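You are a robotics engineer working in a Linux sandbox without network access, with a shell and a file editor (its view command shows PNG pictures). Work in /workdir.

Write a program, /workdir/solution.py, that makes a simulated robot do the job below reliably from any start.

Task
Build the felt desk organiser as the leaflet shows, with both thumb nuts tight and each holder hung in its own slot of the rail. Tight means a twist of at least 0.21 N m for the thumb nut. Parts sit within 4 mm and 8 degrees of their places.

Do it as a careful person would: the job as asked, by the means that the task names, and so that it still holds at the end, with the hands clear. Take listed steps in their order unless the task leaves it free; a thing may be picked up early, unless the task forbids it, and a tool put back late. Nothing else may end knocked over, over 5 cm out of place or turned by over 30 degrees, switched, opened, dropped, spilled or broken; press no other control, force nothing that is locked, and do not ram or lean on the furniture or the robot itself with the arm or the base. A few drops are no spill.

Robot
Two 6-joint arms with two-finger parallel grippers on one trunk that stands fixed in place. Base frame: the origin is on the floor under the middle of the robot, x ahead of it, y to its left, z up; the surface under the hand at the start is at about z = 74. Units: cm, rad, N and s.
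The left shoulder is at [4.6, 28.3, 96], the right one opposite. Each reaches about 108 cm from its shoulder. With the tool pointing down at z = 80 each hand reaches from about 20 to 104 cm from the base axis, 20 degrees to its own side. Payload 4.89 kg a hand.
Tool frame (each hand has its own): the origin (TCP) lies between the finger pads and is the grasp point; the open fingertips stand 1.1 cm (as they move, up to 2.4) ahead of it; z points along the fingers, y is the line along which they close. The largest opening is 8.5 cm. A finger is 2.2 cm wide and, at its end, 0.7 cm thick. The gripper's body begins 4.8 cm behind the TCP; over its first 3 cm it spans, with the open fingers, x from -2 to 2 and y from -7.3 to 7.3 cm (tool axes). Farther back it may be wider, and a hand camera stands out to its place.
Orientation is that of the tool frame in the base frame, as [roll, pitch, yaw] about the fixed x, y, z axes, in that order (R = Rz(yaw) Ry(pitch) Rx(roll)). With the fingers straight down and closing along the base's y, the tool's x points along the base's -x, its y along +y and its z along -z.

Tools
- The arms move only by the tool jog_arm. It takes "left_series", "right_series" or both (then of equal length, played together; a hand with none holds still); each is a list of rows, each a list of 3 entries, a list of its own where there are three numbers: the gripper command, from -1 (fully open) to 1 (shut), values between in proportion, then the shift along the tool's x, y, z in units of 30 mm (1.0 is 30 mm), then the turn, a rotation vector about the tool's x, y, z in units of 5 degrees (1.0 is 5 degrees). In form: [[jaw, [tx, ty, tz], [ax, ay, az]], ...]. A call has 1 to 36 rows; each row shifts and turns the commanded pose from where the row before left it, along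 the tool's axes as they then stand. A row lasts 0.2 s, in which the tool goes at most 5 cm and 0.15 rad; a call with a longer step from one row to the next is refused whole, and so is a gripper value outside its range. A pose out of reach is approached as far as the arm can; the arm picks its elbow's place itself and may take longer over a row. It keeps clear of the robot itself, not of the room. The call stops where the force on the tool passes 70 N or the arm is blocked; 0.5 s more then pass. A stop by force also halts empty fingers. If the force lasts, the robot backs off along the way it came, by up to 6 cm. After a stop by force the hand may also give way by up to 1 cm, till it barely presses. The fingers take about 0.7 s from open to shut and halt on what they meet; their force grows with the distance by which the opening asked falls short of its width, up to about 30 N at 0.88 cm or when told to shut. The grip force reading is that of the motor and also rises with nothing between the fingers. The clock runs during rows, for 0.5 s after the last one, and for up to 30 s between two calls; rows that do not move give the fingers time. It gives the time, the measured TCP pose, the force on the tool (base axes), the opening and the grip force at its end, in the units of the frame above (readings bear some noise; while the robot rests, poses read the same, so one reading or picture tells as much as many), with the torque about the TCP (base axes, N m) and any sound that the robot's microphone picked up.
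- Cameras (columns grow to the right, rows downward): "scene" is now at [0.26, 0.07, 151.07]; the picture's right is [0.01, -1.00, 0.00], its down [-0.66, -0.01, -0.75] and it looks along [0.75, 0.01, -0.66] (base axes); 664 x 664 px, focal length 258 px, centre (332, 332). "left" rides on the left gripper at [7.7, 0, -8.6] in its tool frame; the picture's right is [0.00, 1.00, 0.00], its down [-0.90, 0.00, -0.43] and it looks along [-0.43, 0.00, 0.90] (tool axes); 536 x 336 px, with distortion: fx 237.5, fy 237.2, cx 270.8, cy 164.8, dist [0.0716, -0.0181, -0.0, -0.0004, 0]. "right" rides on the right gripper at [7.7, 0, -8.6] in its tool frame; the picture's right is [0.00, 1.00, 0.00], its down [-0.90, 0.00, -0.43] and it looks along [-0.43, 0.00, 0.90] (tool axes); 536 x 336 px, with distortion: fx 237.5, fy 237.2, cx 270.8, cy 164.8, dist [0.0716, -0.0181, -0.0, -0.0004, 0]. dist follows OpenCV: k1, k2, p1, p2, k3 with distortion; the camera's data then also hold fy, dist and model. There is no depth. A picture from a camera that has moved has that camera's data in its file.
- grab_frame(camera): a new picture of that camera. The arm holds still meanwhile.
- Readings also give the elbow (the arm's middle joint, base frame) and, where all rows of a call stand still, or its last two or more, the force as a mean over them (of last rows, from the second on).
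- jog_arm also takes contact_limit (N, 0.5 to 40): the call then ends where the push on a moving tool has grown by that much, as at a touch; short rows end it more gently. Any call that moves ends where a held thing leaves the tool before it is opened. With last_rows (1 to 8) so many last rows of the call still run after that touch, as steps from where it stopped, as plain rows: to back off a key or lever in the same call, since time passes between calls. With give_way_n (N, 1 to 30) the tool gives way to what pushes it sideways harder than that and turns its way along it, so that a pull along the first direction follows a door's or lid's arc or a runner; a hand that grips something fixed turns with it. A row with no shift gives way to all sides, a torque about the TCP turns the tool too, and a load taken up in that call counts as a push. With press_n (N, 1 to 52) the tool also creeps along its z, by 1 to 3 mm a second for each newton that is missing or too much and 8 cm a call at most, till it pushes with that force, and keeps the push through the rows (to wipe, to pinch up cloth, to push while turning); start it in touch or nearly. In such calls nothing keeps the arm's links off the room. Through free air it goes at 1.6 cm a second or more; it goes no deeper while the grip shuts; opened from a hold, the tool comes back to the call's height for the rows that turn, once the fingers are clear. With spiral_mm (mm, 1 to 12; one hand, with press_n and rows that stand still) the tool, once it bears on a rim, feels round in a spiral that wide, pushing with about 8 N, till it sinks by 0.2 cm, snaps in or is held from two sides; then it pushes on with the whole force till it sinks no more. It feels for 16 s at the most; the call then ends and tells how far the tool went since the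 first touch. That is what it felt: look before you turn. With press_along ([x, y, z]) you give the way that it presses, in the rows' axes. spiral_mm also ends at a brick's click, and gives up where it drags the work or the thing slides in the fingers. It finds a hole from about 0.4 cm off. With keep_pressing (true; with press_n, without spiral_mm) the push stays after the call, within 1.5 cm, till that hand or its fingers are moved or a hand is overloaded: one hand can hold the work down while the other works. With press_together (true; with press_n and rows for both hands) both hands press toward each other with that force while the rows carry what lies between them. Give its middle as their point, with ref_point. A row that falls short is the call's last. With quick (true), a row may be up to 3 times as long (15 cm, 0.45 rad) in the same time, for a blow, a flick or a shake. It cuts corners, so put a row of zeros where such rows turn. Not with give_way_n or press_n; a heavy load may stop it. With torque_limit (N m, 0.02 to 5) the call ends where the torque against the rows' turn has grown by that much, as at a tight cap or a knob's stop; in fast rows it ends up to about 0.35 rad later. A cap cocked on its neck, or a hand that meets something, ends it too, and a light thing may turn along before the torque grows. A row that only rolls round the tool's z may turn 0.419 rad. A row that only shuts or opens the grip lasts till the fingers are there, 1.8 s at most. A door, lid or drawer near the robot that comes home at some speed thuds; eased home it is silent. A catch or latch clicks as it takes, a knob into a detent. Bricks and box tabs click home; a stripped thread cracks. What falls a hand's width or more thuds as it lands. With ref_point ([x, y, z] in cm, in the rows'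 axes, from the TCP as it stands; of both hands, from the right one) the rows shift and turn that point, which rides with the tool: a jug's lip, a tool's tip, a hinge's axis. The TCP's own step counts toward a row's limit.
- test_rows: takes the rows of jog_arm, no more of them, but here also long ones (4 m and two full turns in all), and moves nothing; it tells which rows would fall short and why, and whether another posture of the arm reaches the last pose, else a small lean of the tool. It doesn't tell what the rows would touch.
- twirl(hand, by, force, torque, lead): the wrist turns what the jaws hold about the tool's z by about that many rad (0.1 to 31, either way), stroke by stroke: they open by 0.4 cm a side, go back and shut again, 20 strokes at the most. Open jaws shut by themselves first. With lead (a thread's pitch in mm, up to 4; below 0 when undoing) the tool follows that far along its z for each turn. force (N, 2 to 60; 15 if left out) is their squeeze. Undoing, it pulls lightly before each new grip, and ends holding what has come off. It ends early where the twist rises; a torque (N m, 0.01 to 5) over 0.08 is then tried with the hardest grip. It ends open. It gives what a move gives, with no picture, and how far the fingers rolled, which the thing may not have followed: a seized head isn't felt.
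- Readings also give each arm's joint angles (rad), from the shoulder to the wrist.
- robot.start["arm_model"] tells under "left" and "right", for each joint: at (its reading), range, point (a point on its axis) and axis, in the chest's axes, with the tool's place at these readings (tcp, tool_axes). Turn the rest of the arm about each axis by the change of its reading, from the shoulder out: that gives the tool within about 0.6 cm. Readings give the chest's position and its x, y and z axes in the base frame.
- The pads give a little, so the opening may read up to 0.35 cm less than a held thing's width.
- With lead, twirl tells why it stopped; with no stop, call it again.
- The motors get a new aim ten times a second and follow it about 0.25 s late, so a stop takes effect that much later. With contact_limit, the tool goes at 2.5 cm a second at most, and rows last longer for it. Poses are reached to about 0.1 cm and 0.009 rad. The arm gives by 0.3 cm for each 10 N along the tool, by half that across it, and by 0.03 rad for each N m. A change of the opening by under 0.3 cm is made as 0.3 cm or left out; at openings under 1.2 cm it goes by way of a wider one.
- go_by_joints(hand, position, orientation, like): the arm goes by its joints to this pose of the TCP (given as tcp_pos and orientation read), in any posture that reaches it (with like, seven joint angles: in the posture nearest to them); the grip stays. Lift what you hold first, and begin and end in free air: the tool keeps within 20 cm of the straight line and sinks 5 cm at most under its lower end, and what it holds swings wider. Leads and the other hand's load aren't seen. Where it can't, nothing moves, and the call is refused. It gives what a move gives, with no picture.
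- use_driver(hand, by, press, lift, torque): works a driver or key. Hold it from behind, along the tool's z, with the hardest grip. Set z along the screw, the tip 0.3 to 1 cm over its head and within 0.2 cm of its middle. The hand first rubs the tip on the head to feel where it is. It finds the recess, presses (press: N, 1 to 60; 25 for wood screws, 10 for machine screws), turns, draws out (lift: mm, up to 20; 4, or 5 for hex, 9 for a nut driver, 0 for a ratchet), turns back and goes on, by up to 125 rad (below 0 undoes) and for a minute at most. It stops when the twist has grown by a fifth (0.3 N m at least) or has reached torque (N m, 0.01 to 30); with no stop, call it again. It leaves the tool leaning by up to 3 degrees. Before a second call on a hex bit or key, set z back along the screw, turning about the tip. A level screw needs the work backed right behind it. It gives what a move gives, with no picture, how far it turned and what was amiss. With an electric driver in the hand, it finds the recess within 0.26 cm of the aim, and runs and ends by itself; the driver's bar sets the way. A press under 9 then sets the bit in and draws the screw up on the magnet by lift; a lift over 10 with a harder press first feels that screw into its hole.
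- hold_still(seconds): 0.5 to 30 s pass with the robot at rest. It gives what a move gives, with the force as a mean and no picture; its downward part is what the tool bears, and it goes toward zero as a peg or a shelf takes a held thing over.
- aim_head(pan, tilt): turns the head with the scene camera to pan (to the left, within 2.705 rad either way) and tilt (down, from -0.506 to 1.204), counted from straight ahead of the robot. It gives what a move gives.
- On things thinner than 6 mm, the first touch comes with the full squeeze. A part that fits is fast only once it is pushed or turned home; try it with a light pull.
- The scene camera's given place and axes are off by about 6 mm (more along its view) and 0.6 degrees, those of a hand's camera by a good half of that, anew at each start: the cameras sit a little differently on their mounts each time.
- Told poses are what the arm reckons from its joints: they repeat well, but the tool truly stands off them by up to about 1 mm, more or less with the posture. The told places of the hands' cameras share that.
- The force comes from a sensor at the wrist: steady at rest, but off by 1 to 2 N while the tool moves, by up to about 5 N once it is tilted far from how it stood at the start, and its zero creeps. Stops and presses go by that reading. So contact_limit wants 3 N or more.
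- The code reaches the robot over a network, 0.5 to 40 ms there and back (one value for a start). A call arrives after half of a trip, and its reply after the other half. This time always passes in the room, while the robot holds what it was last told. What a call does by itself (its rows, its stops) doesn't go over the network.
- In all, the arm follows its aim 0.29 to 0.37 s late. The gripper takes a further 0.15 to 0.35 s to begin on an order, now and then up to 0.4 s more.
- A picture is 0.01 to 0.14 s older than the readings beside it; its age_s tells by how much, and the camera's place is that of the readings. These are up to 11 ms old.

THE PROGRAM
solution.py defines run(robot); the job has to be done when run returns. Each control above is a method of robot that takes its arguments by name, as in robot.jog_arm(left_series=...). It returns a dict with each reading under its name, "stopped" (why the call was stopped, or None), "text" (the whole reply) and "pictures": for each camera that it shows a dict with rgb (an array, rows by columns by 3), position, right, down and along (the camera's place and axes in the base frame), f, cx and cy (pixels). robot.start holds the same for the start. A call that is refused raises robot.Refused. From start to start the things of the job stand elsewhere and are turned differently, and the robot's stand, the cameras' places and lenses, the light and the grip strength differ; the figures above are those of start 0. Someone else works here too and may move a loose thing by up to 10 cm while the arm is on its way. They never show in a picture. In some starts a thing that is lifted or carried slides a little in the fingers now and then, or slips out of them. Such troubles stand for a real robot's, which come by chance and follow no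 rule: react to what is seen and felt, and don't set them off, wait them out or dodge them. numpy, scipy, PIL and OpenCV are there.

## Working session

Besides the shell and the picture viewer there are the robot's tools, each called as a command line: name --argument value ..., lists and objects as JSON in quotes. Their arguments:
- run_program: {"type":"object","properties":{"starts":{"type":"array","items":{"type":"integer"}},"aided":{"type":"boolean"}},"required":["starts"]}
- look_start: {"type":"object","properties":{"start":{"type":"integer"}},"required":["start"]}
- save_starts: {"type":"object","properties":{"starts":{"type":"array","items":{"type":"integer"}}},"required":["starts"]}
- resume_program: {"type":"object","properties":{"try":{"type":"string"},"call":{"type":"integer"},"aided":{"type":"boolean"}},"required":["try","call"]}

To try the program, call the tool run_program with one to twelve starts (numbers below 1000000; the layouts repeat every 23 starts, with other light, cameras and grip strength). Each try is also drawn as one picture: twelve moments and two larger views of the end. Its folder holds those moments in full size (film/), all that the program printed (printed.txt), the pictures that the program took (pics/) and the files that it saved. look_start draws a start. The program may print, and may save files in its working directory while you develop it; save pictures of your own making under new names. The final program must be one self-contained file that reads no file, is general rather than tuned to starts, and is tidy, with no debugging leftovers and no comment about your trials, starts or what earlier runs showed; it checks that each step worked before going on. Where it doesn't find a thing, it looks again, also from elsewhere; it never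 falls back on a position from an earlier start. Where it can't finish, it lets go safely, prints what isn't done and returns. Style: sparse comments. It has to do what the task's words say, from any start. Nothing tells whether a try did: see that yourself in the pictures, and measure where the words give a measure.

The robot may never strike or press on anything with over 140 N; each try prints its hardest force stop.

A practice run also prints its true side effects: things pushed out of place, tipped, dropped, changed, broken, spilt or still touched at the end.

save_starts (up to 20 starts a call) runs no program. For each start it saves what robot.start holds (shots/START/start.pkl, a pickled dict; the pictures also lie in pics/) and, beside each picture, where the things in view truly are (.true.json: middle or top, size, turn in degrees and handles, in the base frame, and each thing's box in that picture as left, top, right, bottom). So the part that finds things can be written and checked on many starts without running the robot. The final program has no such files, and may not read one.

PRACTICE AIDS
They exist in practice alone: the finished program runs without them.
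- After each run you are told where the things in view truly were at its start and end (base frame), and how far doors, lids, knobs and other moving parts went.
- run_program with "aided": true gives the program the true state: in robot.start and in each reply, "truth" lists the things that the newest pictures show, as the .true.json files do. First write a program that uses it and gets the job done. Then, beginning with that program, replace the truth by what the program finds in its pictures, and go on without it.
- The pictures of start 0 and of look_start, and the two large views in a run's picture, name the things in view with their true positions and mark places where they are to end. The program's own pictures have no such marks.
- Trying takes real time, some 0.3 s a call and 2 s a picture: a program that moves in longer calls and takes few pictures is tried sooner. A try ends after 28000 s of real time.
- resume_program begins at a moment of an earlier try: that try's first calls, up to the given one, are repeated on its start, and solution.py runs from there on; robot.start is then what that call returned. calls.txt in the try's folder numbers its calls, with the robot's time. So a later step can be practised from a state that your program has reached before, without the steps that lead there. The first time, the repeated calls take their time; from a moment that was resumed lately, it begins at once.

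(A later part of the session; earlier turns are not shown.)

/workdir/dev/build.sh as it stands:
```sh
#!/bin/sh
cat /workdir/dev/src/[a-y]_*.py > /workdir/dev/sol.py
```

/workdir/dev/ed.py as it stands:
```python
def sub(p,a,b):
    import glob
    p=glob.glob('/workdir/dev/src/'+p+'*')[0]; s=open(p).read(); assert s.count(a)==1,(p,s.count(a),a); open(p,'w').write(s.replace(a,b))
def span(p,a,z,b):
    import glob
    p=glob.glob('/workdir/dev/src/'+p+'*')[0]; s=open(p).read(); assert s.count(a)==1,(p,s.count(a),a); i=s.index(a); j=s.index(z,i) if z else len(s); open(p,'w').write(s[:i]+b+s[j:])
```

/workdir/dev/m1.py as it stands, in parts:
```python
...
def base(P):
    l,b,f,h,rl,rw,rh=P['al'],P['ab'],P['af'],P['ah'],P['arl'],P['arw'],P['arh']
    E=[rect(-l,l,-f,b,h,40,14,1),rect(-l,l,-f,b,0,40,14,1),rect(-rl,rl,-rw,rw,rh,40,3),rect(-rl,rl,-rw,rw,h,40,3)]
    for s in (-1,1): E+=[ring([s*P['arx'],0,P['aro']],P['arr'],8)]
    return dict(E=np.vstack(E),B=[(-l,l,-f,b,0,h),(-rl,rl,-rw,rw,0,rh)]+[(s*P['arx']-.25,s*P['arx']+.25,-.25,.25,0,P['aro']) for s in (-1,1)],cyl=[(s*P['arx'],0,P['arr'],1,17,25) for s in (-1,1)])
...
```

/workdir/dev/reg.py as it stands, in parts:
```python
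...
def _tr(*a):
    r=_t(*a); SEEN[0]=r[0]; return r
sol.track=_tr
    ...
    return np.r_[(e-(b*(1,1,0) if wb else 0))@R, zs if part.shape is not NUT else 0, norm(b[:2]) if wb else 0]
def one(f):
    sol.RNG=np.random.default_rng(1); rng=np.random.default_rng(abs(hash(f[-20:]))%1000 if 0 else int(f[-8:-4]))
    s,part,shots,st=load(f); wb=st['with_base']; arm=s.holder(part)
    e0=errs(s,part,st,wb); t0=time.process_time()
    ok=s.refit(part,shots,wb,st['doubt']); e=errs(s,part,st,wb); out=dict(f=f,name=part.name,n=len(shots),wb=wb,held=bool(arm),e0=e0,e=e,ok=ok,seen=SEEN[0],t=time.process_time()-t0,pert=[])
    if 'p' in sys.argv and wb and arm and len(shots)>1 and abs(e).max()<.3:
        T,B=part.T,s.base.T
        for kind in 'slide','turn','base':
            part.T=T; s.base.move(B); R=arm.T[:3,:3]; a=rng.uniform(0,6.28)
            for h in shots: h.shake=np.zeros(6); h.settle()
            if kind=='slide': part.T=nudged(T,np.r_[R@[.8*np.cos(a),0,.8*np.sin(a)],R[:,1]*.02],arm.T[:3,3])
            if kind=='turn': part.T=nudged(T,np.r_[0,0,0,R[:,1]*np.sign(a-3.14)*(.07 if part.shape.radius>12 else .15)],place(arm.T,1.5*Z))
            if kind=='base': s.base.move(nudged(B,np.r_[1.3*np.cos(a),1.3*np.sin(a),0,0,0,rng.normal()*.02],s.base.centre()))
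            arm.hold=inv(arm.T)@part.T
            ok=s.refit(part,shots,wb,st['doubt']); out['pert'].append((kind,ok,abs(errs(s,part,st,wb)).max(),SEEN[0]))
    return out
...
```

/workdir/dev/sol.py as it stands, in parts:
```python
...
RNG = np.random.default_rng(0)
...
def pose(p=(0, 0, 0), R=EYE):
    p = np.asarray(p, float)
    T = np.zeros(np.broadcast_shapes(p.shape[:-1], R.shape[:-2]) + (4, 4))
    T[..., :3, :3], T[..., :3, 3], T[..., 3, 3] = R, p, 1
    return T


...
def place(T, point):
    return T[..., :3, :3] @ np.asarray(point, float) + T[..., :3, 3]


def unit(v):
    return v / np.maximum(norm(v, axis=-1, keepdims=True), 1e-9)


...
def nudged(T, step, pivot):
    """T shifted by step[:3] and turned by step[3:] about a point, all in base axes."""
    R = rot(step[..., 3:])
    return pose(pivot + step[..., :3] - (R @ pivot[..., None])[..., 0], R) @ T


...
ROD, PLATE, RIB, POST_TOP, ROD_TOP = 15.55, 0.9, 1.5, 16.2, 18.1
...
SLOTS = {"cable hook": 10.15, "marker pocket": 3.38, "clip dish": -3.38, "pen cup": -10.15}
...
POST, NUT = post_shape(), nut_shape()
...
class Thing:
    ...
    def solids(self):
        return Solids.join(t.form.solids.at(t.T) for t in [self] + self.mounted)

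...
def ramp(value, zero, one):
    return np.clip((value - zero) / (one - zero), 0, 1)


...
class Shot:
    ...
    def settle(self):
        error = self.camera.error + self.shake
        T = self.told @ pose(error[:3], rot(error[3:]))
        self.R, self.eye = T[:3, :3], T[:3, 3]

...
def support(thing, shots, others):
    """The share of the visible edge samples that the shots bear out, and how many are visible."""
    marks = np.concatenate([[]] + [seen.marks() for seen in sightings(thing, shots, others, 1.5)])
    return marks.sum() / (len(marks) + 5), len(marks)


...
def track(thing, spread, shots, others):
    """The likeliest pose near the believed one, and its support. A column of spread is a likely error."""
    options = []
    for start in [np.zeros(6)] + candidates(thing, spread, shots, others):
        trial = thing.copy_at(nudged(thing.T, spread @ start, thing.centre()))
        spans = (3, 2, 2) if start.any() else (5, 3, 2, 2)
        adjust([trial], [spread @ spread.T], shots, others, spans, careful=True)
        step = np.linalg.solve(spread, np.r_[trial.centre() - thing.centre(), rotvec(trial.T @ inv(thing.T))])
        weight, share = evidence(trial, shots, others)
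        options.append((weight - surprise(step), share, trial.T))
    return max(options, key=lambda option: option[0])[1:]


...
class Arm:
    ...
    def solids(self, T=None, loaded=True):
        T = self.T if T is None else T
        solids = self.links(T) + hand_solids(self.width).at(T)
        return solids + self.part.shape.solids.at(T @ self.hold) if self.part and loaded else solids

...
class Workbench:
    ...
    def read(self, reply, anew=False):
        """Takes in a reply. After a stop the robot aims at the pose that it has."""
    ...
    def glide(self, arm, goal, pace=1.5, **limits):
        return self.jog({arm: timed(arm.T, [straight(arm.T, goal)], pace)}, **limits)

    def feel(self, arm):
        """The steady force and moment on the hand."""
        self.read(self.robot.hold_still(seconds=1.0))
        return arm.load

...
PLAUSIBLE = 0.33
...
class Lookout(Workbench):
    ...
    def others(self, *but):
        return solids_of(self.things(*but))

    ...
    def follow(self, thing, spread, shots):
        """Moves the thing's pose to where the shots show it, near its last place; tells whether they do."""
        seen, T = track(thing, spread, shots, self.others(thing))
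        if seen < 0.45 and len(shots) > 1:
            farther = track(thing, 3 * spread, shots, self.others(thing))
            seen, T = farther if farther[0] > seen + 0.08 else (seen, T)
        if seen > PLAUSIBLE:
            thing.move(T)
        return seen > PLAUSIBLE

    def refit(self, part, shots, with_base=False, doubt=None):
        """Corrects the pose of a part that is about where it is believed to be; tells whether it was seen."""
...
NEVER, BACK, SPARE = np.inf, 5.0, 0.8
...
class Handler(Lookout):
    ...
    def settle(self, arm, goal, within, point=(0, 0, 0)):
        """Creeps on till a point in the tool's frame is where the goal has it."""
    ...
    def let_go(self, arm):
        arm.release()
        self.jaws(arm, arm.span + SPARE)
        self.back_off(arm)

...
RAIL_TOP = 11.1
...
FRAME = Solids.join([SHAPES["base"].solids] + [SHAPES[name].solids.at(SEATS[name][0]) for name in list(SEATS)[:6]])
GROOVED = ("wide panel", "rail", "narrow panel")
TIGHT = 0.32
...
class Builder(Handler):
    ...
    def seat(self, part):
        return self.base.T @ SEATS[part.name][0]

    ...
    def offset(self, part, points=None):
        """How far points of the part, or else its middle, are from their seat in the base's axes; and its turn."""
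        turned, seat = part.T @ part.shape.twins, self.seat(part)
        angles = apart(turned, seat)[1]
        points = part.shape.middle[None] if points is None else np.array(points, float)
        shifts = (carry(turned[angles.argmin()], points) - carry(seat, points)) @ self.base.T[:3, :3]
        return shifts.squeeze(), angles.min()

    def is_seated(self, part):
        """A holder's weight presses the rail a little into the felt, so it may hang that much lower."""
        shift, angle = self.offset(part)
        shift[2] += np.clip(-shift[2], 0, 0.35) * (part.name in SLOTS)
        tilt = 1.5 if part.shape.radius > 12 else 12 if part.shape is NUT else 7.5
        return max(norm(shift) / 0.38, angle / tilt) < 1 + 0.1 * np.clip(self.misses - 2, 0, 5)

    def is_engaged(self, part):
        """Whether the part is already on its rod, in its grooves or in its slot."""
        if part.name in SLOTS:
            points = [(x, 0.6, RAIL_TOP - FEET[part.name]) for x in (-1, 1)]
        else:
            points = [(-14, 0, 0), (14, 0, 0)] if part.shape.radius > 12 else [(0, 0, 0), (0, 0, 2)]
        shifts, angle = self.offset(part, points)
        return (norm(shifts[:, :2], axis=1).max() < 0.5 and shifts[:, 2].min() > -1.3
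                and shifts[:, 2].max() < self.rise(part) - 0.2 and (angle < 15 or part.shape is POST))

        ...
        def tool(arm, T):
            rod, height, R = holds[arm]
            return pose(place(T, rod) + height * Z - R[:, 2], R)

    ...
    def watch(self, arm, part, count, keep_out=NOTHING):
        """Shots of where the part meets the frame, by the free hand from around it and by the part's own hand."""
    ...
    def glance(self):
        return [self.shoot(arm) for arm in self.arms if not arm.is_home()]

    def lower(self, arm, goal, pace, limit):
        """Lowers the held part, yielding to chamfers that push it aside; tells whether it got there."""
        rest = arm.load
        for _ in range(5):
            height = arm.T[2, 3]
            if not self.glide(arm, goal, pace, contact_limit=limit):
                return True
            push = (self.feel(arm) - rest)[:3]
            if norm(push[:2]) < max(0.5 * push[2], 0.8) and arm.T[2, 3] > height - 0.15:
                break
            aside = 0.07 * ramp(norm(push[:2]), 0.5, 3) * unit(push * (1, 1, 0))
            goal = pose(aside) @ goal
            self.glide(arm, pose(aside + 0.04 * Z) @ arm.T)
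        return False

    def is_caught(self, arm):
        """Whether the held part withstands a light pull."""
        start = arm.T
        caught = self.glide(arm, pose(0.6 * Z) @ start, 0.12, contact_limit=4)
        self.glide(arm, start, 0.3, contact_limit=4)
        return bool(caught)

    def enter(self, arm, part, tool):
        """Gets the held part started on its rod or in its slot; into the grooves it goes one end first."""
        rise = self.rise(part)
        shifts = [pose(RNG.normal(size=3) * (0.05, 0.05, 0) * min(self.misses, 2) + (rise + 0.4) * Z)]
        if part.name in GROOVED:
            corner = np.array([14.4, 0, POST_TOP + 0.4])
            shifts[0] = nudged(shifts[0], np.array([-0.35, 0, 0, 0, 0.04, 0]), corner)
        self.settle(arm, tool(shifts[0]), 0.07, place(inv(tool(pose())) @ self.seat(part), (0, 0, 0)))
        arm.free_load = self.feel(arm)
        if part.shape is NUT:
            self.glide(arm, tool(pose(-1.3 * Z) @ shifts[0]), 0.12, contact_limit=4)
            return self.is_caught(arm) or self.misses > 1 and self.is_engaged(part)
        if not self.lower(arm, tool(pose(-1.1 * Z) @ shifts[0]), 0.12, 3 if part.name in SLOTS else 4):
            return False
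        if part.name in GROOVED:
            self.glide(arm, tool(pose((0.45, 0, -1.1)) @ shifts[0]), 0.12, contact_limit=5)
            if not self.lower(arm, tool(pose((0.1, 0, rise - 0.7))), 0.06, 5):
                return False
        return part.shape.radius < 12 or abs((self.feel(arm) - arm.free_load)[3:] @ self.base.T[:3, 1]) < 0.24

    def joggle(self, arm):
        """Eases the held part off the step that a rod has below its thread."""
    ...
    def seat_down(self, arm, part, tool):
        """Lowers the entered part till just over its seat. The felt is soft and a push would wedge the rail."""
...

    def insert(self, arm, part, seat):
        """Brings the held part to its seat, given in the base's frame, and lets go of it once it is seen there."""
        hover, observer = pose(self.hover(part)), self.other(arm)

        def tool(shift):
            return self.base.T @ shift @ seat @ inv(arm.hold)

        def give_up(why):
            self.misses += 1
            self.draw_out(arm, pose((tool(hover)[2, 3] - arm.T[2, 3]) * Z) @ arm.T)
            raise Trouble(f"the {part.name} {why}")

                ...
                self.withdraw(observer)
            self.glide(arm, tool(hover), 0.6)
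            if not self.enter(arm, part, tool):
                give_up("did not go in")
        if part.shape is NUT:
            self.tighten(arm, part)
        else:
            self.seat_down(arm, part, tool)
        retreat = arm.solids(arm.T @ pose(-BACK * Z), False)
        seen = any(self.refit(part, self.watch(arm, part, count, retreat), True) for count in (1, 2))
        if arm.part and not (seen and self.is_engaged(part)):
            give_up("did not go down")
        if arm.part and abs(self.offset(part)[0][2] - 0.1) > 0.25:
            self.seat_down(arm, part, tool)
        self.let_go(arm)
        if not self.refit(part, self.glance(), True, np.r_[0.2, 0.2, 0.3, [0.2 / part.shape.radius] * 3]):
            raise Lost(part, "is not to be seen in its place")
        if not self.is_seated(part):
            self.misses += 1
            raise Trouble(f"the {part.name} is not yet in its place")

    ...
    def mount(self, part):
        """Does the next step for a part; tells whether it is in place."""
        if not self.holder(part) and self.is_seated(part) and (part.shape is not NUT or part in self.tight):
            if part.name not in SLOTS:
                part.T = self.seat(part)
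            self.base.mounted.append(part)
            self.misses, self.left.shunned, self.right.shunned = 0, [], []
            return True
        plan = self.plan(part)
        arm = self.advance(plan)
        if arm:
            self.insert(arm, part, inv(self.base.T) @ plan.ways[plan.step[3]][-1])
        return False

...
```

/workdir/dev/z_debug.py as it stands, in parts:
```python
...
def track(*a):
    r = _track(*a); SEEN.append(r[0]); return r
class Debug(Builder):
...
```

```bash
cd /workdir/dev; export OMP_NUM_THREADS=1 OPENBLAS_NUM_THREADS=1; python - <<'E'
from ed import *
span('g_','    def lower(self','    def is_caught','''    def lower(self, arm, goal, pace, limit):
        """Lowers the held part, yielding to chamfers that push it aside; tells whether it got there."""
        blocks = 0
        for _ in range(6):
            height = arm.T[2, 3]
            if not self.glide(arm, goal, pace, contact_limit=limit + blocks):
                return True
            push = (self.feel(arm) - arm.free_load)[:3]
            blocks += int(norm(push[:2]) < max(0.5 * push[2], 1.2) and arm.T[2, 3] > height - 0.15)
            if blocks > 1:
                break
            aside = 0.07 * ramp(norm(push[:2]), 0.8, 3) * unit(push * (1, 1, 0))
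            goal = pose(aside) @ goal
            self.glide(arm, pose(aside + 0.04 * Z) @ arm.T)
        return False

''')
sub('g_','''        self.settle(arm, tool(shifts[0]), 0.07, place(inv(tool(pose())) @ self.seat(part), (0, 0, 0)))
        arm.free_load = self.feel(arm)
        if part.shape is NUT:
            self.glide(arm, tool(pose(-1.3 * Z) @ shifts[0]), 0.12, contact_limit=4)
            return self.is_caught(arm) or self.misses > 1 and self.is_engaged(part)
        if not self.lower(arm, tool(pose(-1.1 * Z) @ shifts[0]), 0.12, 3 if part.name in SLOTS else 4):
            return False
        if part.name in GROOVED:
            self.glide(arm, tool(pose((0.45, 0, -1.1)) @ shifts[0]), 0.12, contact_limit=5)
''','''        arm.free_load = self.feel(arm)
        self.settle(arm, tool(start), 0.07, place(inv(tool(pose())) @ self.seat(part), (0, 0, 0)))
        if part.shape is NUT:
            for limit in (4, 7):
                self.glide(arm, tool(pose(-1.3 * Z) @ start), 0.12, contact_limit=limit)
                if self.is_caught(arm):
                    return True
            return self.misses > 1 and self.is_engaged(part)
        if not self.lower(arm, tool(pose(-1.1 * Z) @ start), 0.12, 3.5 if part.name in SLOTS else 4):
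            return False
        if part.name in GROOVED:
            self.glide(arm, tool(pose((0.45, 0, -1.1)) @ start), 0.12, contact_limit=5)
''')
sub('g_','''        shifts = [pose(RNG.normal(size=3) * (0.05, 0.05, 0) * min(self.misses, 2) + (rise + 0.4) * Z)]
        if part.name in GROOVED:
            corner = np.array([14.4, 0, POST_TOP + 0.4])
            shifts[0] = nudged(shifts[0], np.array([-0.35, 0, 0, 0, 0.04, 0]), corner)
''','''        scatter = RNG.normal(size=3) * (0.05, 0.05, 0) * min(self.misses, 2)
        start = pose(scatter + (0, -0.06 * (part.name in SLOTS), rise + 0.4))
        if part.name in GROOVED:
            start = nudged(start, np.array([-0.35, 0, 0, 0, 0.04, 0]), np.array([14.4, 0, POST_TOP + 0.4]))
''')
span('g_','        retreat = arm.solids(arm.T @ pose(-BACK * Z), False)','        if not self.refit(part, self.glance()','''        if not self.is_seen_in(arm, part) and arm.part:
            give_up("did not go down")
        if arm.part and abs(self.offset(part)[0][2] - 0.1) > 0.25:
            self.seat_down(arm, part, tool)
        if part.name in SLOTS:
            self.untwist_rail(arm)
        self.let_go(arm)
        if part.name in SLOTS:
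            part.T = self.base.T @ HANGING @ seat
''')
sub('g_','''    def insert(self, arm, part, seat):''','''    def untwist_rail(self, arm):
        """The holders' weight wedges the rail in its grooves. A light push back frees it to rise with the felt."""
        self.glide(arm, pose(0.5 * self.base.T[:3, 1]) @ arm.T, 0.1, contact_limit=4)

    def is_seen_in(self, arm, part):
        """Whether the part is seen on its rod, in its grooves or in its slot; in doubt it looks from more sides."""
        retreat, shots, hold = arm.solids(arm.T @ pose(-BACK * Z), False), [], arm.hold
        for count in (1 + (part.name in SLOTS), 2):
            if arm.part:
                arm.hold, part.T = hold, arm.T @ hold
            shots += self.watch(arm, part, count, retreat)
            if self.refit(part, shots, True) and self.is_engaged(part):
                return True
        return False

    def insert(self, arm, part, seat):''')
sub('g_','''GROOVED = (''','''HANGING = nudged(pose(), np.array([0, -0.03, -0.15, 0.065, 0, 0]), np.array([0, -0.7, RAIL_TOP - 0.8]))
GROOVED = (''')
sub('g_','np.clip(-shift[2], 0, 0.35)','np.clip(-shift[2], 0, 0.3)')
sub('g_','''            if part.name not in SLOTS:
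                part.T = self.seat(part)
            self.base.mounted.append(part)
''','''            if part.name in SLOTS:
                for pressed in (self.parts["rail"], self.parts["narrow panel"]):
                    pressed.T = pose(-0.05 * Z) @ pressed.T
            else:
                part.T = self.seat(part)
            self.base.mounted.append(part)
''')
E
sh build.sh; python reg.py '024*/refit_*,021*/refit_*' q p 2>&1 | tail -9
```

```text
Still running in the background as job /tmp/bash_jobs.1000/caecb164b032 (pid 7900).
```

```bash
ps aux --sort=-%cpu | head -5 | cut -c1-160; ls /workdir/runs/02[14]*/refit_* | wc -l; cat /tmp/bash_jobs.1000/caecb164b032/stdout | tail
```

```text
USER       PID %CPU %MEM    VSZ   RSS TTY      STAT START   TIME COMMAND
865
```

```bash
kill -- -7900; cd /workdir/dev; export OMP_NUM_THREADS=1 OPENBLAS_NUM_THREADS=1; cat /tmp/bash_jobs.1000/caecb164b032/stderr | tail; time timeout 200 python reg.py '024_start33/refit_07*' v 2>&1 | tail -30
```

```text
024/33/0700 pen cup      n1   0.43    e0  0.03 -0.08  0.05  0.00  0.00 | -0.01 -0.18  0.05  0.00  0.00
024/33/0706 pen cup      n1 H 0.77    e0  0.01 -0.15  0.02 -0.07  0.00 |  0.02  0.20  0.28  0.05  0.00
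024/33/0714 pen cup      n1   0.75    e0  0.05  0.07  0.05  0.00  0.00 |  0.04  0.03  0.05  0.00  0.00
024/33/0717 pen cup      n1   0.43    e0  0.04  0.03  0.05  0.00  0.00 |  0.04 -0.05  0.05  0.00  0.00
024/33/0730 pen cup      n3BH 0.48    e0 -0.10  0.03 -0.02  0.01  0.10 | -0.23  0.12  0.09  0.06  0.23
024/33/0741 pen cup      n2BH 0.47    e0 -0.16  0.06  0.11 -0.08  0.23 | -0.15  0.02 -0.02 -0.07  0.21
024/33/0752 pen cup      n3BH 0.44    e0 -0.10  0.83  0.02 -0.28  0.21 | -0.08  0.10  0.10 -0.09  0.18
024/33/0759 pen cup      n3BH 0.51    e0 -0.01  0.02  0.15  0.01  0.08 |  0.04  0.05  0.15  0.02  0.05
024/33/0770 pen cup      n2BH 0.41    e0  0.04  0.05  0.13 -0.09  0.05 | -0.02  0.03  0.01 -0.10  0.07
024/33/0780 pen cup      n3BH 0.47    e0 -0.01  0.65 -0.14 -0.06  0.07 |  0.07  0.01  0.14  0.03  0.03
024/33/0787 pen cup      n3BH 0.48    e0  0.03  0.03  0.11 -0.06  0.03 |  0.05  0.05  0.05 -0.02  0.05
024/33/0799 pen cup      n2BH 0.38    e0  0.05  0.02  0.10 -0.07  0.05 | -0.15  0.40 -0.10 -0.07  0.18
base,held (0, 0) 3 rms  0.03  0.11  0.05  0.00  0.00 mean  0.02 -0.07  0.05  0.00  0.00 big 0
base,held (1, 1) 8 rms  0.12  0.12  0.10  0.06  0.15 mean -0.06  0.09  0.05 -0.03  0.13 big 1
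base,held (0, 1) 1 rms  0.02  0.20  0.28  0.05  0.00 mean  0.02  0.20  0.28  0.05  0.00 big 0
cpu 0.27
real	0m2.256s
user	0m3.769s
sys	0m0.162s
```

```bash
cd /workdir/dev; export OMP_NUM_THREADS=1 OPENBLAS_NUM_THREADS=1; python - <<'E'
s=open('reg.py').read()
s=s.replace("def one(f):","def rf(s,*a):\n    try: return s.refit(*a)\n    except sol.Lost: return False\ndef one(f):").replace("ok=s.refit(part,","ok=rf(s,part,")
s=s.replace("SEEN[0]=r[0]","SEEN[0]=r[-2]")
open('reg.py','w').write(s)
E
time timeout 500 python reg.py '024*/refit_*' q p 2>&1 | tail -9
```

```text
base,held (0, 0) 221 rms  0.08  0.08  0.07  0.04  0.00 mean -0.01  0.01  0.02 -0.01  0.00 big 4
base,held (1, 1) 146 rms  0.09  0.10  0.08  0.07  0.12 mean -0.01  0.06  0.03  0.00  0.10 big 5
base,held (1, 0) 84 rms  0.09  0.10  0.09  0.07  0.13 mean -0.01  0.06  0.03  0.02  0.12 big 3
base,held (0, 1) 27 rms  0.06  0.09  0.15  0.07  0.00 mean -0.01  0.03  0.10 -0.01  0.00 big 2
slide 141 right 123 refused 0 wrong 18
turn 141 right 126 refused 0 wrong 15
base 141 right 137 refused 0 wrong 4
cpu 0.12
real	1m24.715s
user	2m45.851s
sys	0m1.351s
```

```bash
cd /workdir/dev; export OMP_NUM_THREADS=1 OPENBLAS_NUM_THREADS=1; python - <<'E'
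from ed import *
sub('c_','''    """The likeliest pose near the believed one, and its support. A column of spread is a likely error."""''','''    """The likeliest pose near the believed one as (evidence, support, pose). A column of spread is a likely error."""''')
sub('c_','key=lambda option: option[0])[1:]','key=lambda option: option[0])')
span('e_','        seen, T = track(thing, spread','        if seen > PLAUSIBLE:','''        weight, seen, T = track(thing, spread, shots, self.others(thing))
        if seen < 0.45 and len(shots) > 1:
            farther = track(thing, 3 * spread, shots, self.others(thing))
            if farther[0] > weight + 3 and farther[1] > seen + 0.05:
                _, seen, T = farther
''')
E
sed -i 's/SEEN.append(r\[0\])/SEEN.append(r[1])/' z_debug.py; sh build.sh; time timeout 500 python reg.py '024*/refit_*' p 2>&1 | tail -70 | cut -c1-170
```

```text
024/30/0229 rail         n2BH 0.51    e0  0.09 -0.05  0.00  0.09  0.06 | -0.08 -0.02 -0.26  0.02  0.05
024/30/0267 narrow panel n2BH 0.70    e0  0.05  0.06  0.03 -0.12  0.06 | -0.05  0.07 -0.02  0.12  0.09 slide:0.5
024/30/0305 top bar      n2BH 0.71    e0  0.01  0.06 -0.04 -0.00  0.06 | -0.16 -0.02 -0.01 -0.03  0.34
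024/30/0309 top bar      n2B  0.68    e0 -0.16 -0.01  0.08  0.05  0.33 | -0.25 -0.02  0.00  0.05  0.45
024/30/0372 second nut   n3BH 0.60    e0  0.07 -0.01 -0.00  0.00  0.04 |  0.03  0.24  0.00  0.00  0.25
024/30/0438 cable hook   n2BH 0.58    e0  0.13  0.06  0.02 -0.09  0.13 |  0.10  0.10  0.03 -0.06  0.12 turn:0.4
024/30/0463 marker pocke n3BH 0.70    e0  0.07  0.23  0.07  0.01  0.12 |  0.01  0.12  0.13  0.08  0.07 slide:0.5 turn:0.4
024/30/0472 marker pocke n2BH 0.37    e0  0.01  0.07  0.13 -0.09  0.07 |  0.01  0.26 -0.02 -0.04  0.05
024/30/0566 pen cup      n2BH 0.41    e0  0.01 -0.12  0.14  0.04  0.01 |  0.01 -0.13  0.29  0.08  0.07 slide:0.4 base:0.4
024/30/0570 pen cup      n2B  0.49    e0  0.04 -0.45  0.38 -0.23  0.15 | -0.10 -0.24  0.31  0.09  0.09
024/33/0052 clip dish    n1 H 0.55    e0 -0.04  0.01  0.07  0.04  0.00 | -0.09  0.02  0.27  0.04  0.00
024/33/0237 wide panel   n2BH 0.65    e0 -0.06  0.06  0.10  0.05  0.13 |  0.00 -0.06  0.09  0.22  0.03 slide:0.4
024/33/0312 rail         n2BH 0.57    e0 -0.04 -0.01  0.07  0.07  0.09 | -0.05 -0.06  0.05  0.08  0.06 slide:0.9
024/33/0349 narrow panel n2BH 0.62    e0 -0.09  0.06  0.14  0.01  0.13 | -0.07  0.05  0.05 -0.08  0.12 slide:0.4
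024/33/0416 top bar      n2BH 0.67    e0 -0.10  0.03  0.10 -0.00  0.07 | -0.11  0.06  0.09 -0.01  0.06 slide:0.9
024/33/0618 cable hook   n2BH 0.48    e0  0.08  0.03  0.02 -0.09  0.07 |  0.09  0.03 -0.11 -0.09  0.07 turn:0.4
024/33/0687 clip dish    n2BH 0.56    e0 -0.15  0.07  0.01 -0.07  0.13 | -0.10  0.06 -0.01 -0.03  0.09 turn:0.5
024/33/0706 pen cup      n1 H 0.77    e0  0.01 -0.15  0.02 -0.07  0.00 |  0.02  0.20  0.28  0.05  0.00
024/33/0741 pen cup      n2BH 0.47    e0 -0.16  0.06  0.11 -0.08  0.23 | -0.15  0.02 -0.02 -0.07  0.21 slide:0.7 turn:0.5
024/33/0770 pen cup      n2BH 0.41    e0  0.04  0.05  0.13 -0.09  0.05 | -0.02  0.03  0.01 -0.10  0.07 slide:0.7 turn:0.5 base:0.4
024/33/0799 pen cup      n2BH 0.38 NO e0  0.05  0.02  0.10 -0.07  0.05 | -0.16  0.00  0.10 -0.07  0.19 slide:0.6no turn:0.5no
024/34/0069 clip dish    n1 H 0.59    e0  0.00  0.01  0.05  0.01  0.00 | -0.03 -0.08  0.32  0.14  0.00
024/34/0136 second nut   n1   0.02 NO e0  7.30  2.13 -0.00  0.00  0.00 |  7.30  2.13 -0.00  0.00  0.00
024/34/0330 wide panel   n2BH 0.62    e0  0.04  0.05 -0.00 -0.15  0.09 |  0.07 -0.01 -0.02 -0.11  0.15 slide:0.9
024/34/0407 narrow panel n2BH 0.64    e0 -0.03 -0.07 -0.01 -0.15  0.11 |  0.03 -0.03 -0.14 -0.13  0.16 turn:1.1
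024/34/0583 cable hook   n2BH 0.74    e0  0.07  0.10 -0.04 -0.10  0.13 |  0.20  0.25 -0.01 -0.10  0.31
024/34/0608 marker pocke n3BH 0.57    e0  0.28  0.16 -0.07  0.01  0.25 |  0.25  0.12 -0.08  0.06  0.17
024/34/0655 clip dish    n2BH 0.64    e0  0.05  0.08  0.08  0.02  0.16 | -0.03  0.09  0.07  0.03  0.10 turn:0.6
024/34/0659 clip dish    n2B  0.67    e0 -0.14  0.14  0.45 -0.27  0.14 |  0.20  0.06  0.08 -0.02  0.29
024/34/0690 pen cup      n2BH 0.68    e0  0.13  0.14  0.14  0.01  0.25 |  0.15 -0.04  0.10  0.04  0.26 slide:1.0 turn:0.6no
024/34/0713 pen cup      n2BH 0.49    e0 -0.01  0.22  0.08 -0.18  0.13 |  0.13  0.12  0.06 -0.14  0.24 slide:1.0 turn:0.4
024/38/0208 wide panel   n2BH 0.77    e0 -0.06  0.06  0.05 -0.03  0.05 | -0.11  0.08  0.01 -0.04  0.09 slide:0.9
024/38/0286 narrow panel n2BH 0.75    e0 -0.08  0.19 -0.03 -0.06  0.07 | -0.19  0.23 -0.09 -0.09  0.17 turn:0.5
024/38/0440 cable hook   n2BH 0.60    e0 -0.06  0.13  0.11  0.00  0.13 | -0.02  0.24  0.02  0.00  0.17 turn:0.5
024/38/0544 pen cup      n2BH 0.58    e0 -0.05  0.07  0.06  0.04  0.10 |  0.02  0.15  0.04  0.08  0.12 turn:0.6
024/44/0225 wide panel   n2BH 0.76    e0  0.03  0.00  0.12  0.03  0.00 | -0.02  0.08  0.03  0.02  0.09 slide:0.6
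024/44/0238 rail         n1   0.07 NO e0 -8.13 -0.11  0.00  0.00  0.00 | -8.13 -0.11  0.00  0.00  0.00
024/44/0331 narrow panel n2BH 0.70    e0  0.03  0.08  0.11  0.07  0.04 | -0.01  0.05  0.13  0.02  0.08 slide:0.4 turn:0.7
024/44/0507 cable hook   n2BH 0.61    e0 -0.02  0.09  0.05 -0.09  0.05 | -0.05  0.07  0.02 -0.07  0.05 turn:0.4
024/44/0543 marker pocke n2BH 0.72    e0  0.00 -0.04  0.14 -0.09  0.03 | -0.04 -0.02  0.14 -0.09  0.07 turn:0.4
024/44/0592 clip dish    n1 H 0.60    e0 -0.09 -0.17  0.20 -0.75  0.00 | -0.03 -0.14  0.55 -0.76  0.00
024/44/0603 clip dish    n1   0.50    e0 -0.04  0.27  0.41 -0.77  0.00 | -0.04  0.25  0.35 -0.77  0.00
024/44/0606 clip dish    n1   0.36    e0 -0.04  0.25  0.36 -0.77  0.00 |  0.03  0.24  0.34 -0.77  0.00
024/44/0618 clip dish    n3BH 0.58    e0  0.05  0.26  0.37 -0.07  0.07 | -0.05  0.07  0.13 -0.05  0.09 turn:0.4
024/44/0628 clip dish    n2BH 0.53    e0 -0.10  0.07  0.15 -0.08  0.09 | -0.15 -0.12  0.05 -0.08  0.13 slide:0.9
024/44/0632 clip dish    n2B  0.69    e0 -0.09 -0.03  0.35 -0.38  0.13 | -0.09 -0.09  0.27 -0.37  0.09
024/44/0685 pen cup      n2B  0.58    e0 -0.03  0.01  0.80 -0.32  0.15 | -0.01  0.09  0.30 -0.04  0.14
024/49/0049 pen cup      n1   0.01 NO e0  2.72 -4.53  0.05  0.00  0.00 |  2.72 -4.53  0.05  0.00  0.00
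024/49/0175 first post   n2BH 0.63    e0 -0.01  0.22 -0.03  0.02  0.18 | -0.01  0.12  0.00  0.02  0.10 slide:0.6
024/49/0268 wide panel   n2BH 0.74    e0 -0.02  0.11  0.09 -0.03  0.04 | -0.09  0.14 -0.01 -0.08  0.12 slide:0.9
024/49/0278 rail         n1   0.65    e0  0.17  0.18 -0.18 -1.20  0.00 |  0.12  0.09 -0.18 -1.20  0.00
024/49/0281 rail         n1   0.60    e0  0.12  0.09 -0.18 -1.20  0.00 |  0.26  0.09 -0.14 -1.20  0.00
024/49/0319 rail         n2B  0.60    e0  0.03  0.17 -0.02  0.19  0.15 |  0.09  0.19 -0.10  0.26  0.14
024/49/0352 narrow panel n2BH 0.66    e0 -0.02  0.11 -0.01 -0.05  0.15 | -0.18  0.11 -0.05  0.11  0.23 slide:1.3 base:0.6
024/49/0472 second nut   n3BH 0.74    e0 -0.06  0.16  0.09  0.00  0.20 |  0.15  0.24 -0.04  0.00  0.32
base,held (0, 0) 221 rms  0.08  0.08  0.07  0.04  0.00 mean -0.01  0.01  0.02 -0.01  0.00 big 4
base,held (1, 1) 145 rms  0.09  0.10  0.08  0.07  0.12 mean -0.01  0.06  0.03  0.00  0.10 big 3
base,held (1, 0) 84 rms  0.09  0.10  0.09  0.07  0.13 mean -0.01  0.06  0.03  0.02  0.12 big 3
base,held (0, 1) 27 rms  0.06  0.09  0.15  0.07  0.00 mean -0.01  0.03  0.10 -0.01  0.00 big 2
slide 143 right 123 refused 1 wrong 19
turn 143 right 125 refused 2 wrong 16
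base 143 right 139 refused 1 wrong 3
cpu 0.12
real	1m25.431s
user	2m47.431s
sys	0m1.245s
```

```bash
cd /workdir/dev; cat fake.py ts.py fall.sh | cut -c1-220
```

```text
"""kinematic fake robot; vision replaced by truth"""
from data import *
import sol, traceback
class Refused(Exception): pass
class Fake:
    Refused=Refused
    def __init__(s,k):
        s.start=pickle.load(open(f'/workdir/shots/{k%23}/start.pkl','rb')); s.o=dict(s.start,stopped=None); s.calls=0; s.t=0; s.pics=0; s.b=None; s.worst=9
        s.T={n:pose(s.o[n+'_tcp_pos'],Rotation.from_euler('xyz',s.o[n+'_orientation']).as_matrix()) for n in('left','right')}
    def jog_arm(s,left_series=None,right_series=None,**k):
        s.calls+=1
        for n,rows in(('left',left_series),('right',right_series)):
            if not rows: continue
            assert len(rows)<=36
            arm=getattr(s.b,n); path=[]
            for j,t,a in rows:
                assert -1<=j<=1 and norm(t)*3<=5.0 and norm(a)*np.radians(5)<=.15,(j,t,a)
                s.T[n]=s.T[n]@pose(np.array(t)*3,rot(np.radians(a)*5)); path.append(s.T[n])
            st,ro,ok=arm.posture(np.array(path))
            if st.max()>81.3 or abs(ro).max()>3.04: print('   !!unreachable',n,st.max().round(1),abs(ro).max().round(2),[f.name for f in traceback.extract_stack()[-6:-2]])
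            w=(1-j)*4.25
            s.o[n+'_opening']=w if w>=s.o[n+'_opening'] and not arm.part else max(w,s.stop(arm,w))
            s.o[n+'_tcp_pos']=s.T[n][:3,3]; s.o[n+'_orientation']=Rotation.from_matrix(s.T[n][:3,:3]).as_euler('xyz')
        s.t+=.2*len(left_series or right_series)+.5
        s.o['stopped']=None; return dict(s.o)
    def stop(s,arm,w):
        if arm.part: return arm.span
        f=[f.name for f in traceback.extract_stack()]
        return (.56 if w==0 and 'drag' in f else s.b.want if 'take' in f and w<s.b.want else 0)
    def twirl(s,hand,**k): s.o[hand+'_opening']=3.6; return dict(s.o,text='',stopped='torque')
    def test_rows(s,**k): return {'text':'every row is in reach'}
    def hold_still(s,**k): s.t+=1; return dict(s.o)
class FB(Builder):
    def __init__(s,r,k):
        r.b=s; s.k=k; super().__init__(r); s.steps=[]
    def shoot(s,arm): s.robot.pics+=1; return None
    def refit(s,part,shots,wb=False,doubt=None):
        if wb and doubt is not None: part.T=s.seat(part)
        return True
    def watch(s,arm,part,n,*a):
        r=super().watch(arm,part,n,*a)
        if len(r)<=n: s.steps.append(f'VIEWS{len(r)-1}/{n}')
        return r
    def is_caught(s,arm): return True
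    def inspect(s,*a): s.robot.pics+=1
    def take(s,arm,part,grasp,width): s.want=width; return super().take(arm,part,grasp,width)
    def set_down(s,arm,T):
        part=arm.part; super().set_down(arm,T)
    def verify(s,part): part.T=s.seat(part); s.robot.pics+=2
    def advance(s,plan):
        if plan.step: 
            arm,g,act,wh=plan.step; T=(plan.part.T@plan.grasps.T[g])
            s.steps.append(f'{plan.part.name.split()[-1]}:{arm.name[0]}{"" if act=="mount" else act.split()[0].upper()}{plan.cost:.1f}')
        return super().advance(plan)
    def drag(s,site):
        s.steps.append(f'DRAG{s.base.T[:2,3].round().tolist()}->{site[:2,3].round().tolist()},{apart(site,s.base.T)[1]:.0f}'); super().drag(site)
    def survey(s):
        s.fixtures=[Thing('unseen',UNSEEN,pose())]
        n=len(s.overview()); 
        if n<12: print('  only',n,'views')
        tr=truth(s.k)
        if s.k==3: tr['rail']=nudged(tr['rail'],np.array([0,0,.5,0,.035,0]),tr['rail'][:3,3])
        for n,p in s.parts.items(): p.T=tr[n]; p.lost=False
        s.fixtures=[Thing('leaflet',LEAFLET,pose((max(107,s.base.T[0,3]+9),s.base.T[1,3],74),about(Z,-90)@about(X,-27)))]
        s.table=np.zeros(CELLS[:2],np.uint8); x0=min(p.centre()[0] for p in s.parts.values())-4
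        s.table[int((x0-54)*2):,:int((s.parts['wide panel'].centre()[1]+8+72)*2)]=1
        class Sp:
            seen=np.full(CELLS,5)
            def ground(q,c): return np.ones(CELLS[:2])
        s.note_fixtures(Sp())
        if os.path.exists(f'/workdir/dev/real/{s.k}.pkl'):
            st=pickle.load(open(f'/workdir/dev/real/{s.k}.pkl','rb')); s.table,s.bare=st['table'],st['bare']
            s.fixtures=[Thing(n,{"leaflet":LEAFLET,"peg holder":PEG_HOLDER,"slotted holder":SLOTTED_HOLDER}.get(n) or fixture_shape(b),T) for n,T,b in st['fixtures']]
            if s.k==3: s.parts['rail'].T=st['parts']['rail']
if __name__=='__main__':
  for k in map(int,sys.argv[1:]):
    t0=time.time(); r=Fake(k); b=FB(r,k)
    sol.print=lambda *a:(print('  ',*a) if 'in place' not in str(a[0]) and a[0]!='' else None)
    try: b.build(); ok="ok" if len(b.base.mounted)==12 else "FAIL"
    except Trouble as e: ok='FAIL '+str(e)
    print(k,ok,' '.join(b.steps),f'| calls {r.calls} t {r.t:.0f} pics {r.pics} cpu {time.time()-t0:.0f}',flush=True)
# ts.py RUN[:npics] ... : the real survey on recorded overview pictures
from data import *
import re
from tsurvey import err
class Off(Builder):
    def __init__(s,d,n):
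        s.left,s.right=s.arms=Arm('left'),Arm('right'); s.parts={k:Thing(k,v) for k,v in SHAPES.items()}; s.base=s.parts['base']; s.fixtures=[]; s.misses=0; s.rec=[]; s.asked=[]
        for name,p in pics(d)[:n]:
            u,_,vt=np.linalg.svd(np.array([p[k] for k in('right','down','along')]).T); T=pose(p['position'],u@vt)@inv(CAMERA)
            a=getattr(s,name); o=s.other(a); o.T=o.home
            s.rec.append(Shot(p,a.camera,hand_solids(8.5)[:-1].at(T)+o.solids()))
    def overview(s): return s.rec
    def confirm(s,part,leaning=False): s.asked.append(part.name); return 1.0
    def locate(s,part,shots=()): s.asked.append('LOST '+part.name)
def go(a):
    d,_,n=a.partition(':'); k=int(re.search(r'start(\d+)',d)[1]); t0=time.time()
    b=Off('/workdir/runs/'+d,int(n or 12)); b.survey(); tr=truth(k); out=''
    for th in b.parts.values():
        if th.lost: continue
        e=err(th.name,th.T,tr); m=merit(th,th.shots,b.others(th))
        bad=e[0]>.3 or e[1]>(9 if th.shape is NUT else 3)
        if bad or m<SURE: out+=f'{th.name} {m:.2f}'+(f' !!!{e[2].round(2)},{e[1]:.0f}' if bad else "")+'; '
    print(a,[f.name[:4] for f in b.fixtures],[x.camera.error[:3].round(2).tolist() for x in b.arms],round(time.time()-t0),'s',out,[x for x in b.asked if 'LOST' in x],flush=True)
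    return b
if __name__=='__main__':
    for a in sys.argv[1:]: go(a)
cd /workdir/dev; export OMP_NUM_THREADS=1 OPENBLAS_NUM_THREADS=1
(timeout 560 python fake.py 0 1 2 3 4 5 6 7 8 9 10 11 > f1.txt 2>&1 &  timeout 560 python fake.py 12 13 14 15 16 17 18 19 20 21 22 > f2.txt 2>&1; wait); cat f1.txt f2.txt | uniq | sed 's/panel/pan/g; s/pocket/poc/g; s/\.
```

```bash
cd /workdir; ls; ls dev dev/src tools; wc -l dev/src/*; cat dev/build.sh dev/dbg.sh dev/fall.sh; ls runs 2>/dev/null | tail -20
```

```text
__pycache__
dev
pics
runs
shots
solution.py
start0
tools
view
dev:
ba.py
build.sh
col.py
data.py
dbg.sh
dv.py
ed.py
expl.py
f1.txt
f2.txt
fake.py
fall.sh
kin.py
lib0.py
m1.py
m2.py
meas.py
probe.py
probe2.py
probe3.py
real
real.py
rec.py
reg.py
sol.py
src
st.py
survey_old.py
t2.py
t3.py
t4.py
t5.py
t6.py
t7.py
t8.py
ts.py
tsurvey.py
v.py
why.py
x_bar.py
x_close.py
x_probe.py
x_sag.py
z_debug.py

dev/src:
a_geometry.py
b_parts.py
c_vision.py
d_motion.py
e_looking.py
f_handling.py
g_building.py

tools:
crop.py
lg.sh
lst.py
mont.py
ov.py
sag.py
tr.py
   176 dev/src/a_geometry.py
   276 dev/src/b_parts.py
   528 dev/src/c_vision.py
   269 dev/src/d_motion.py
   223 dev/src/e_looking.py
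   284 dev/src/f_handling.py
   431 dev/src/g_building.py
  2187 total
#!/bin/sh
cat /workdir/dev/src/[a-y]_*.py > /workdir/dev/sol.py
#!/bin/sh
# dbg.sh [state.pkl] : development build into solution.py
sh /workdir/dev/build.sh; cat /workdir/dev/sol.py /workdir/dev/z_debug.py > /workdir/solution.py
[ -n "$1" ] && sed -i "s|^RESUME = None|RESUME = '/workdir/runs/$1'|" /workdir/solution.py
python -m py_compile /workdir/solution.py
cd /workdir/dev; export OMP_NUM_THREADS=1 OPENBLAS_NUM_THREADS=1
(timeout 560 python fake.py 0 1 2 3 4 5 6 7 8 9 10 11 > f1.txt 2>&1 &  timeout 560 python fake.py 12 13 14 15 16 17 18 19 20 21 22 > f2.txt 2>&1; wait); cat f1.txt f2.txt | uniq | sed 's/panel/pan/g; s/pocket/poc/g; s/\.0//g; s/, /,/g; s/|.*//' | cut -c1-330
019_start4
020_start0
021_start23
021_start24
021_start26
021_start28
021_start32
021_start35
022_start32
023_start7
024_start30
024_start33
024_start34
024_start38
024_start44
024_start49
025_start38
026_start38
027_start38
028_start38
```

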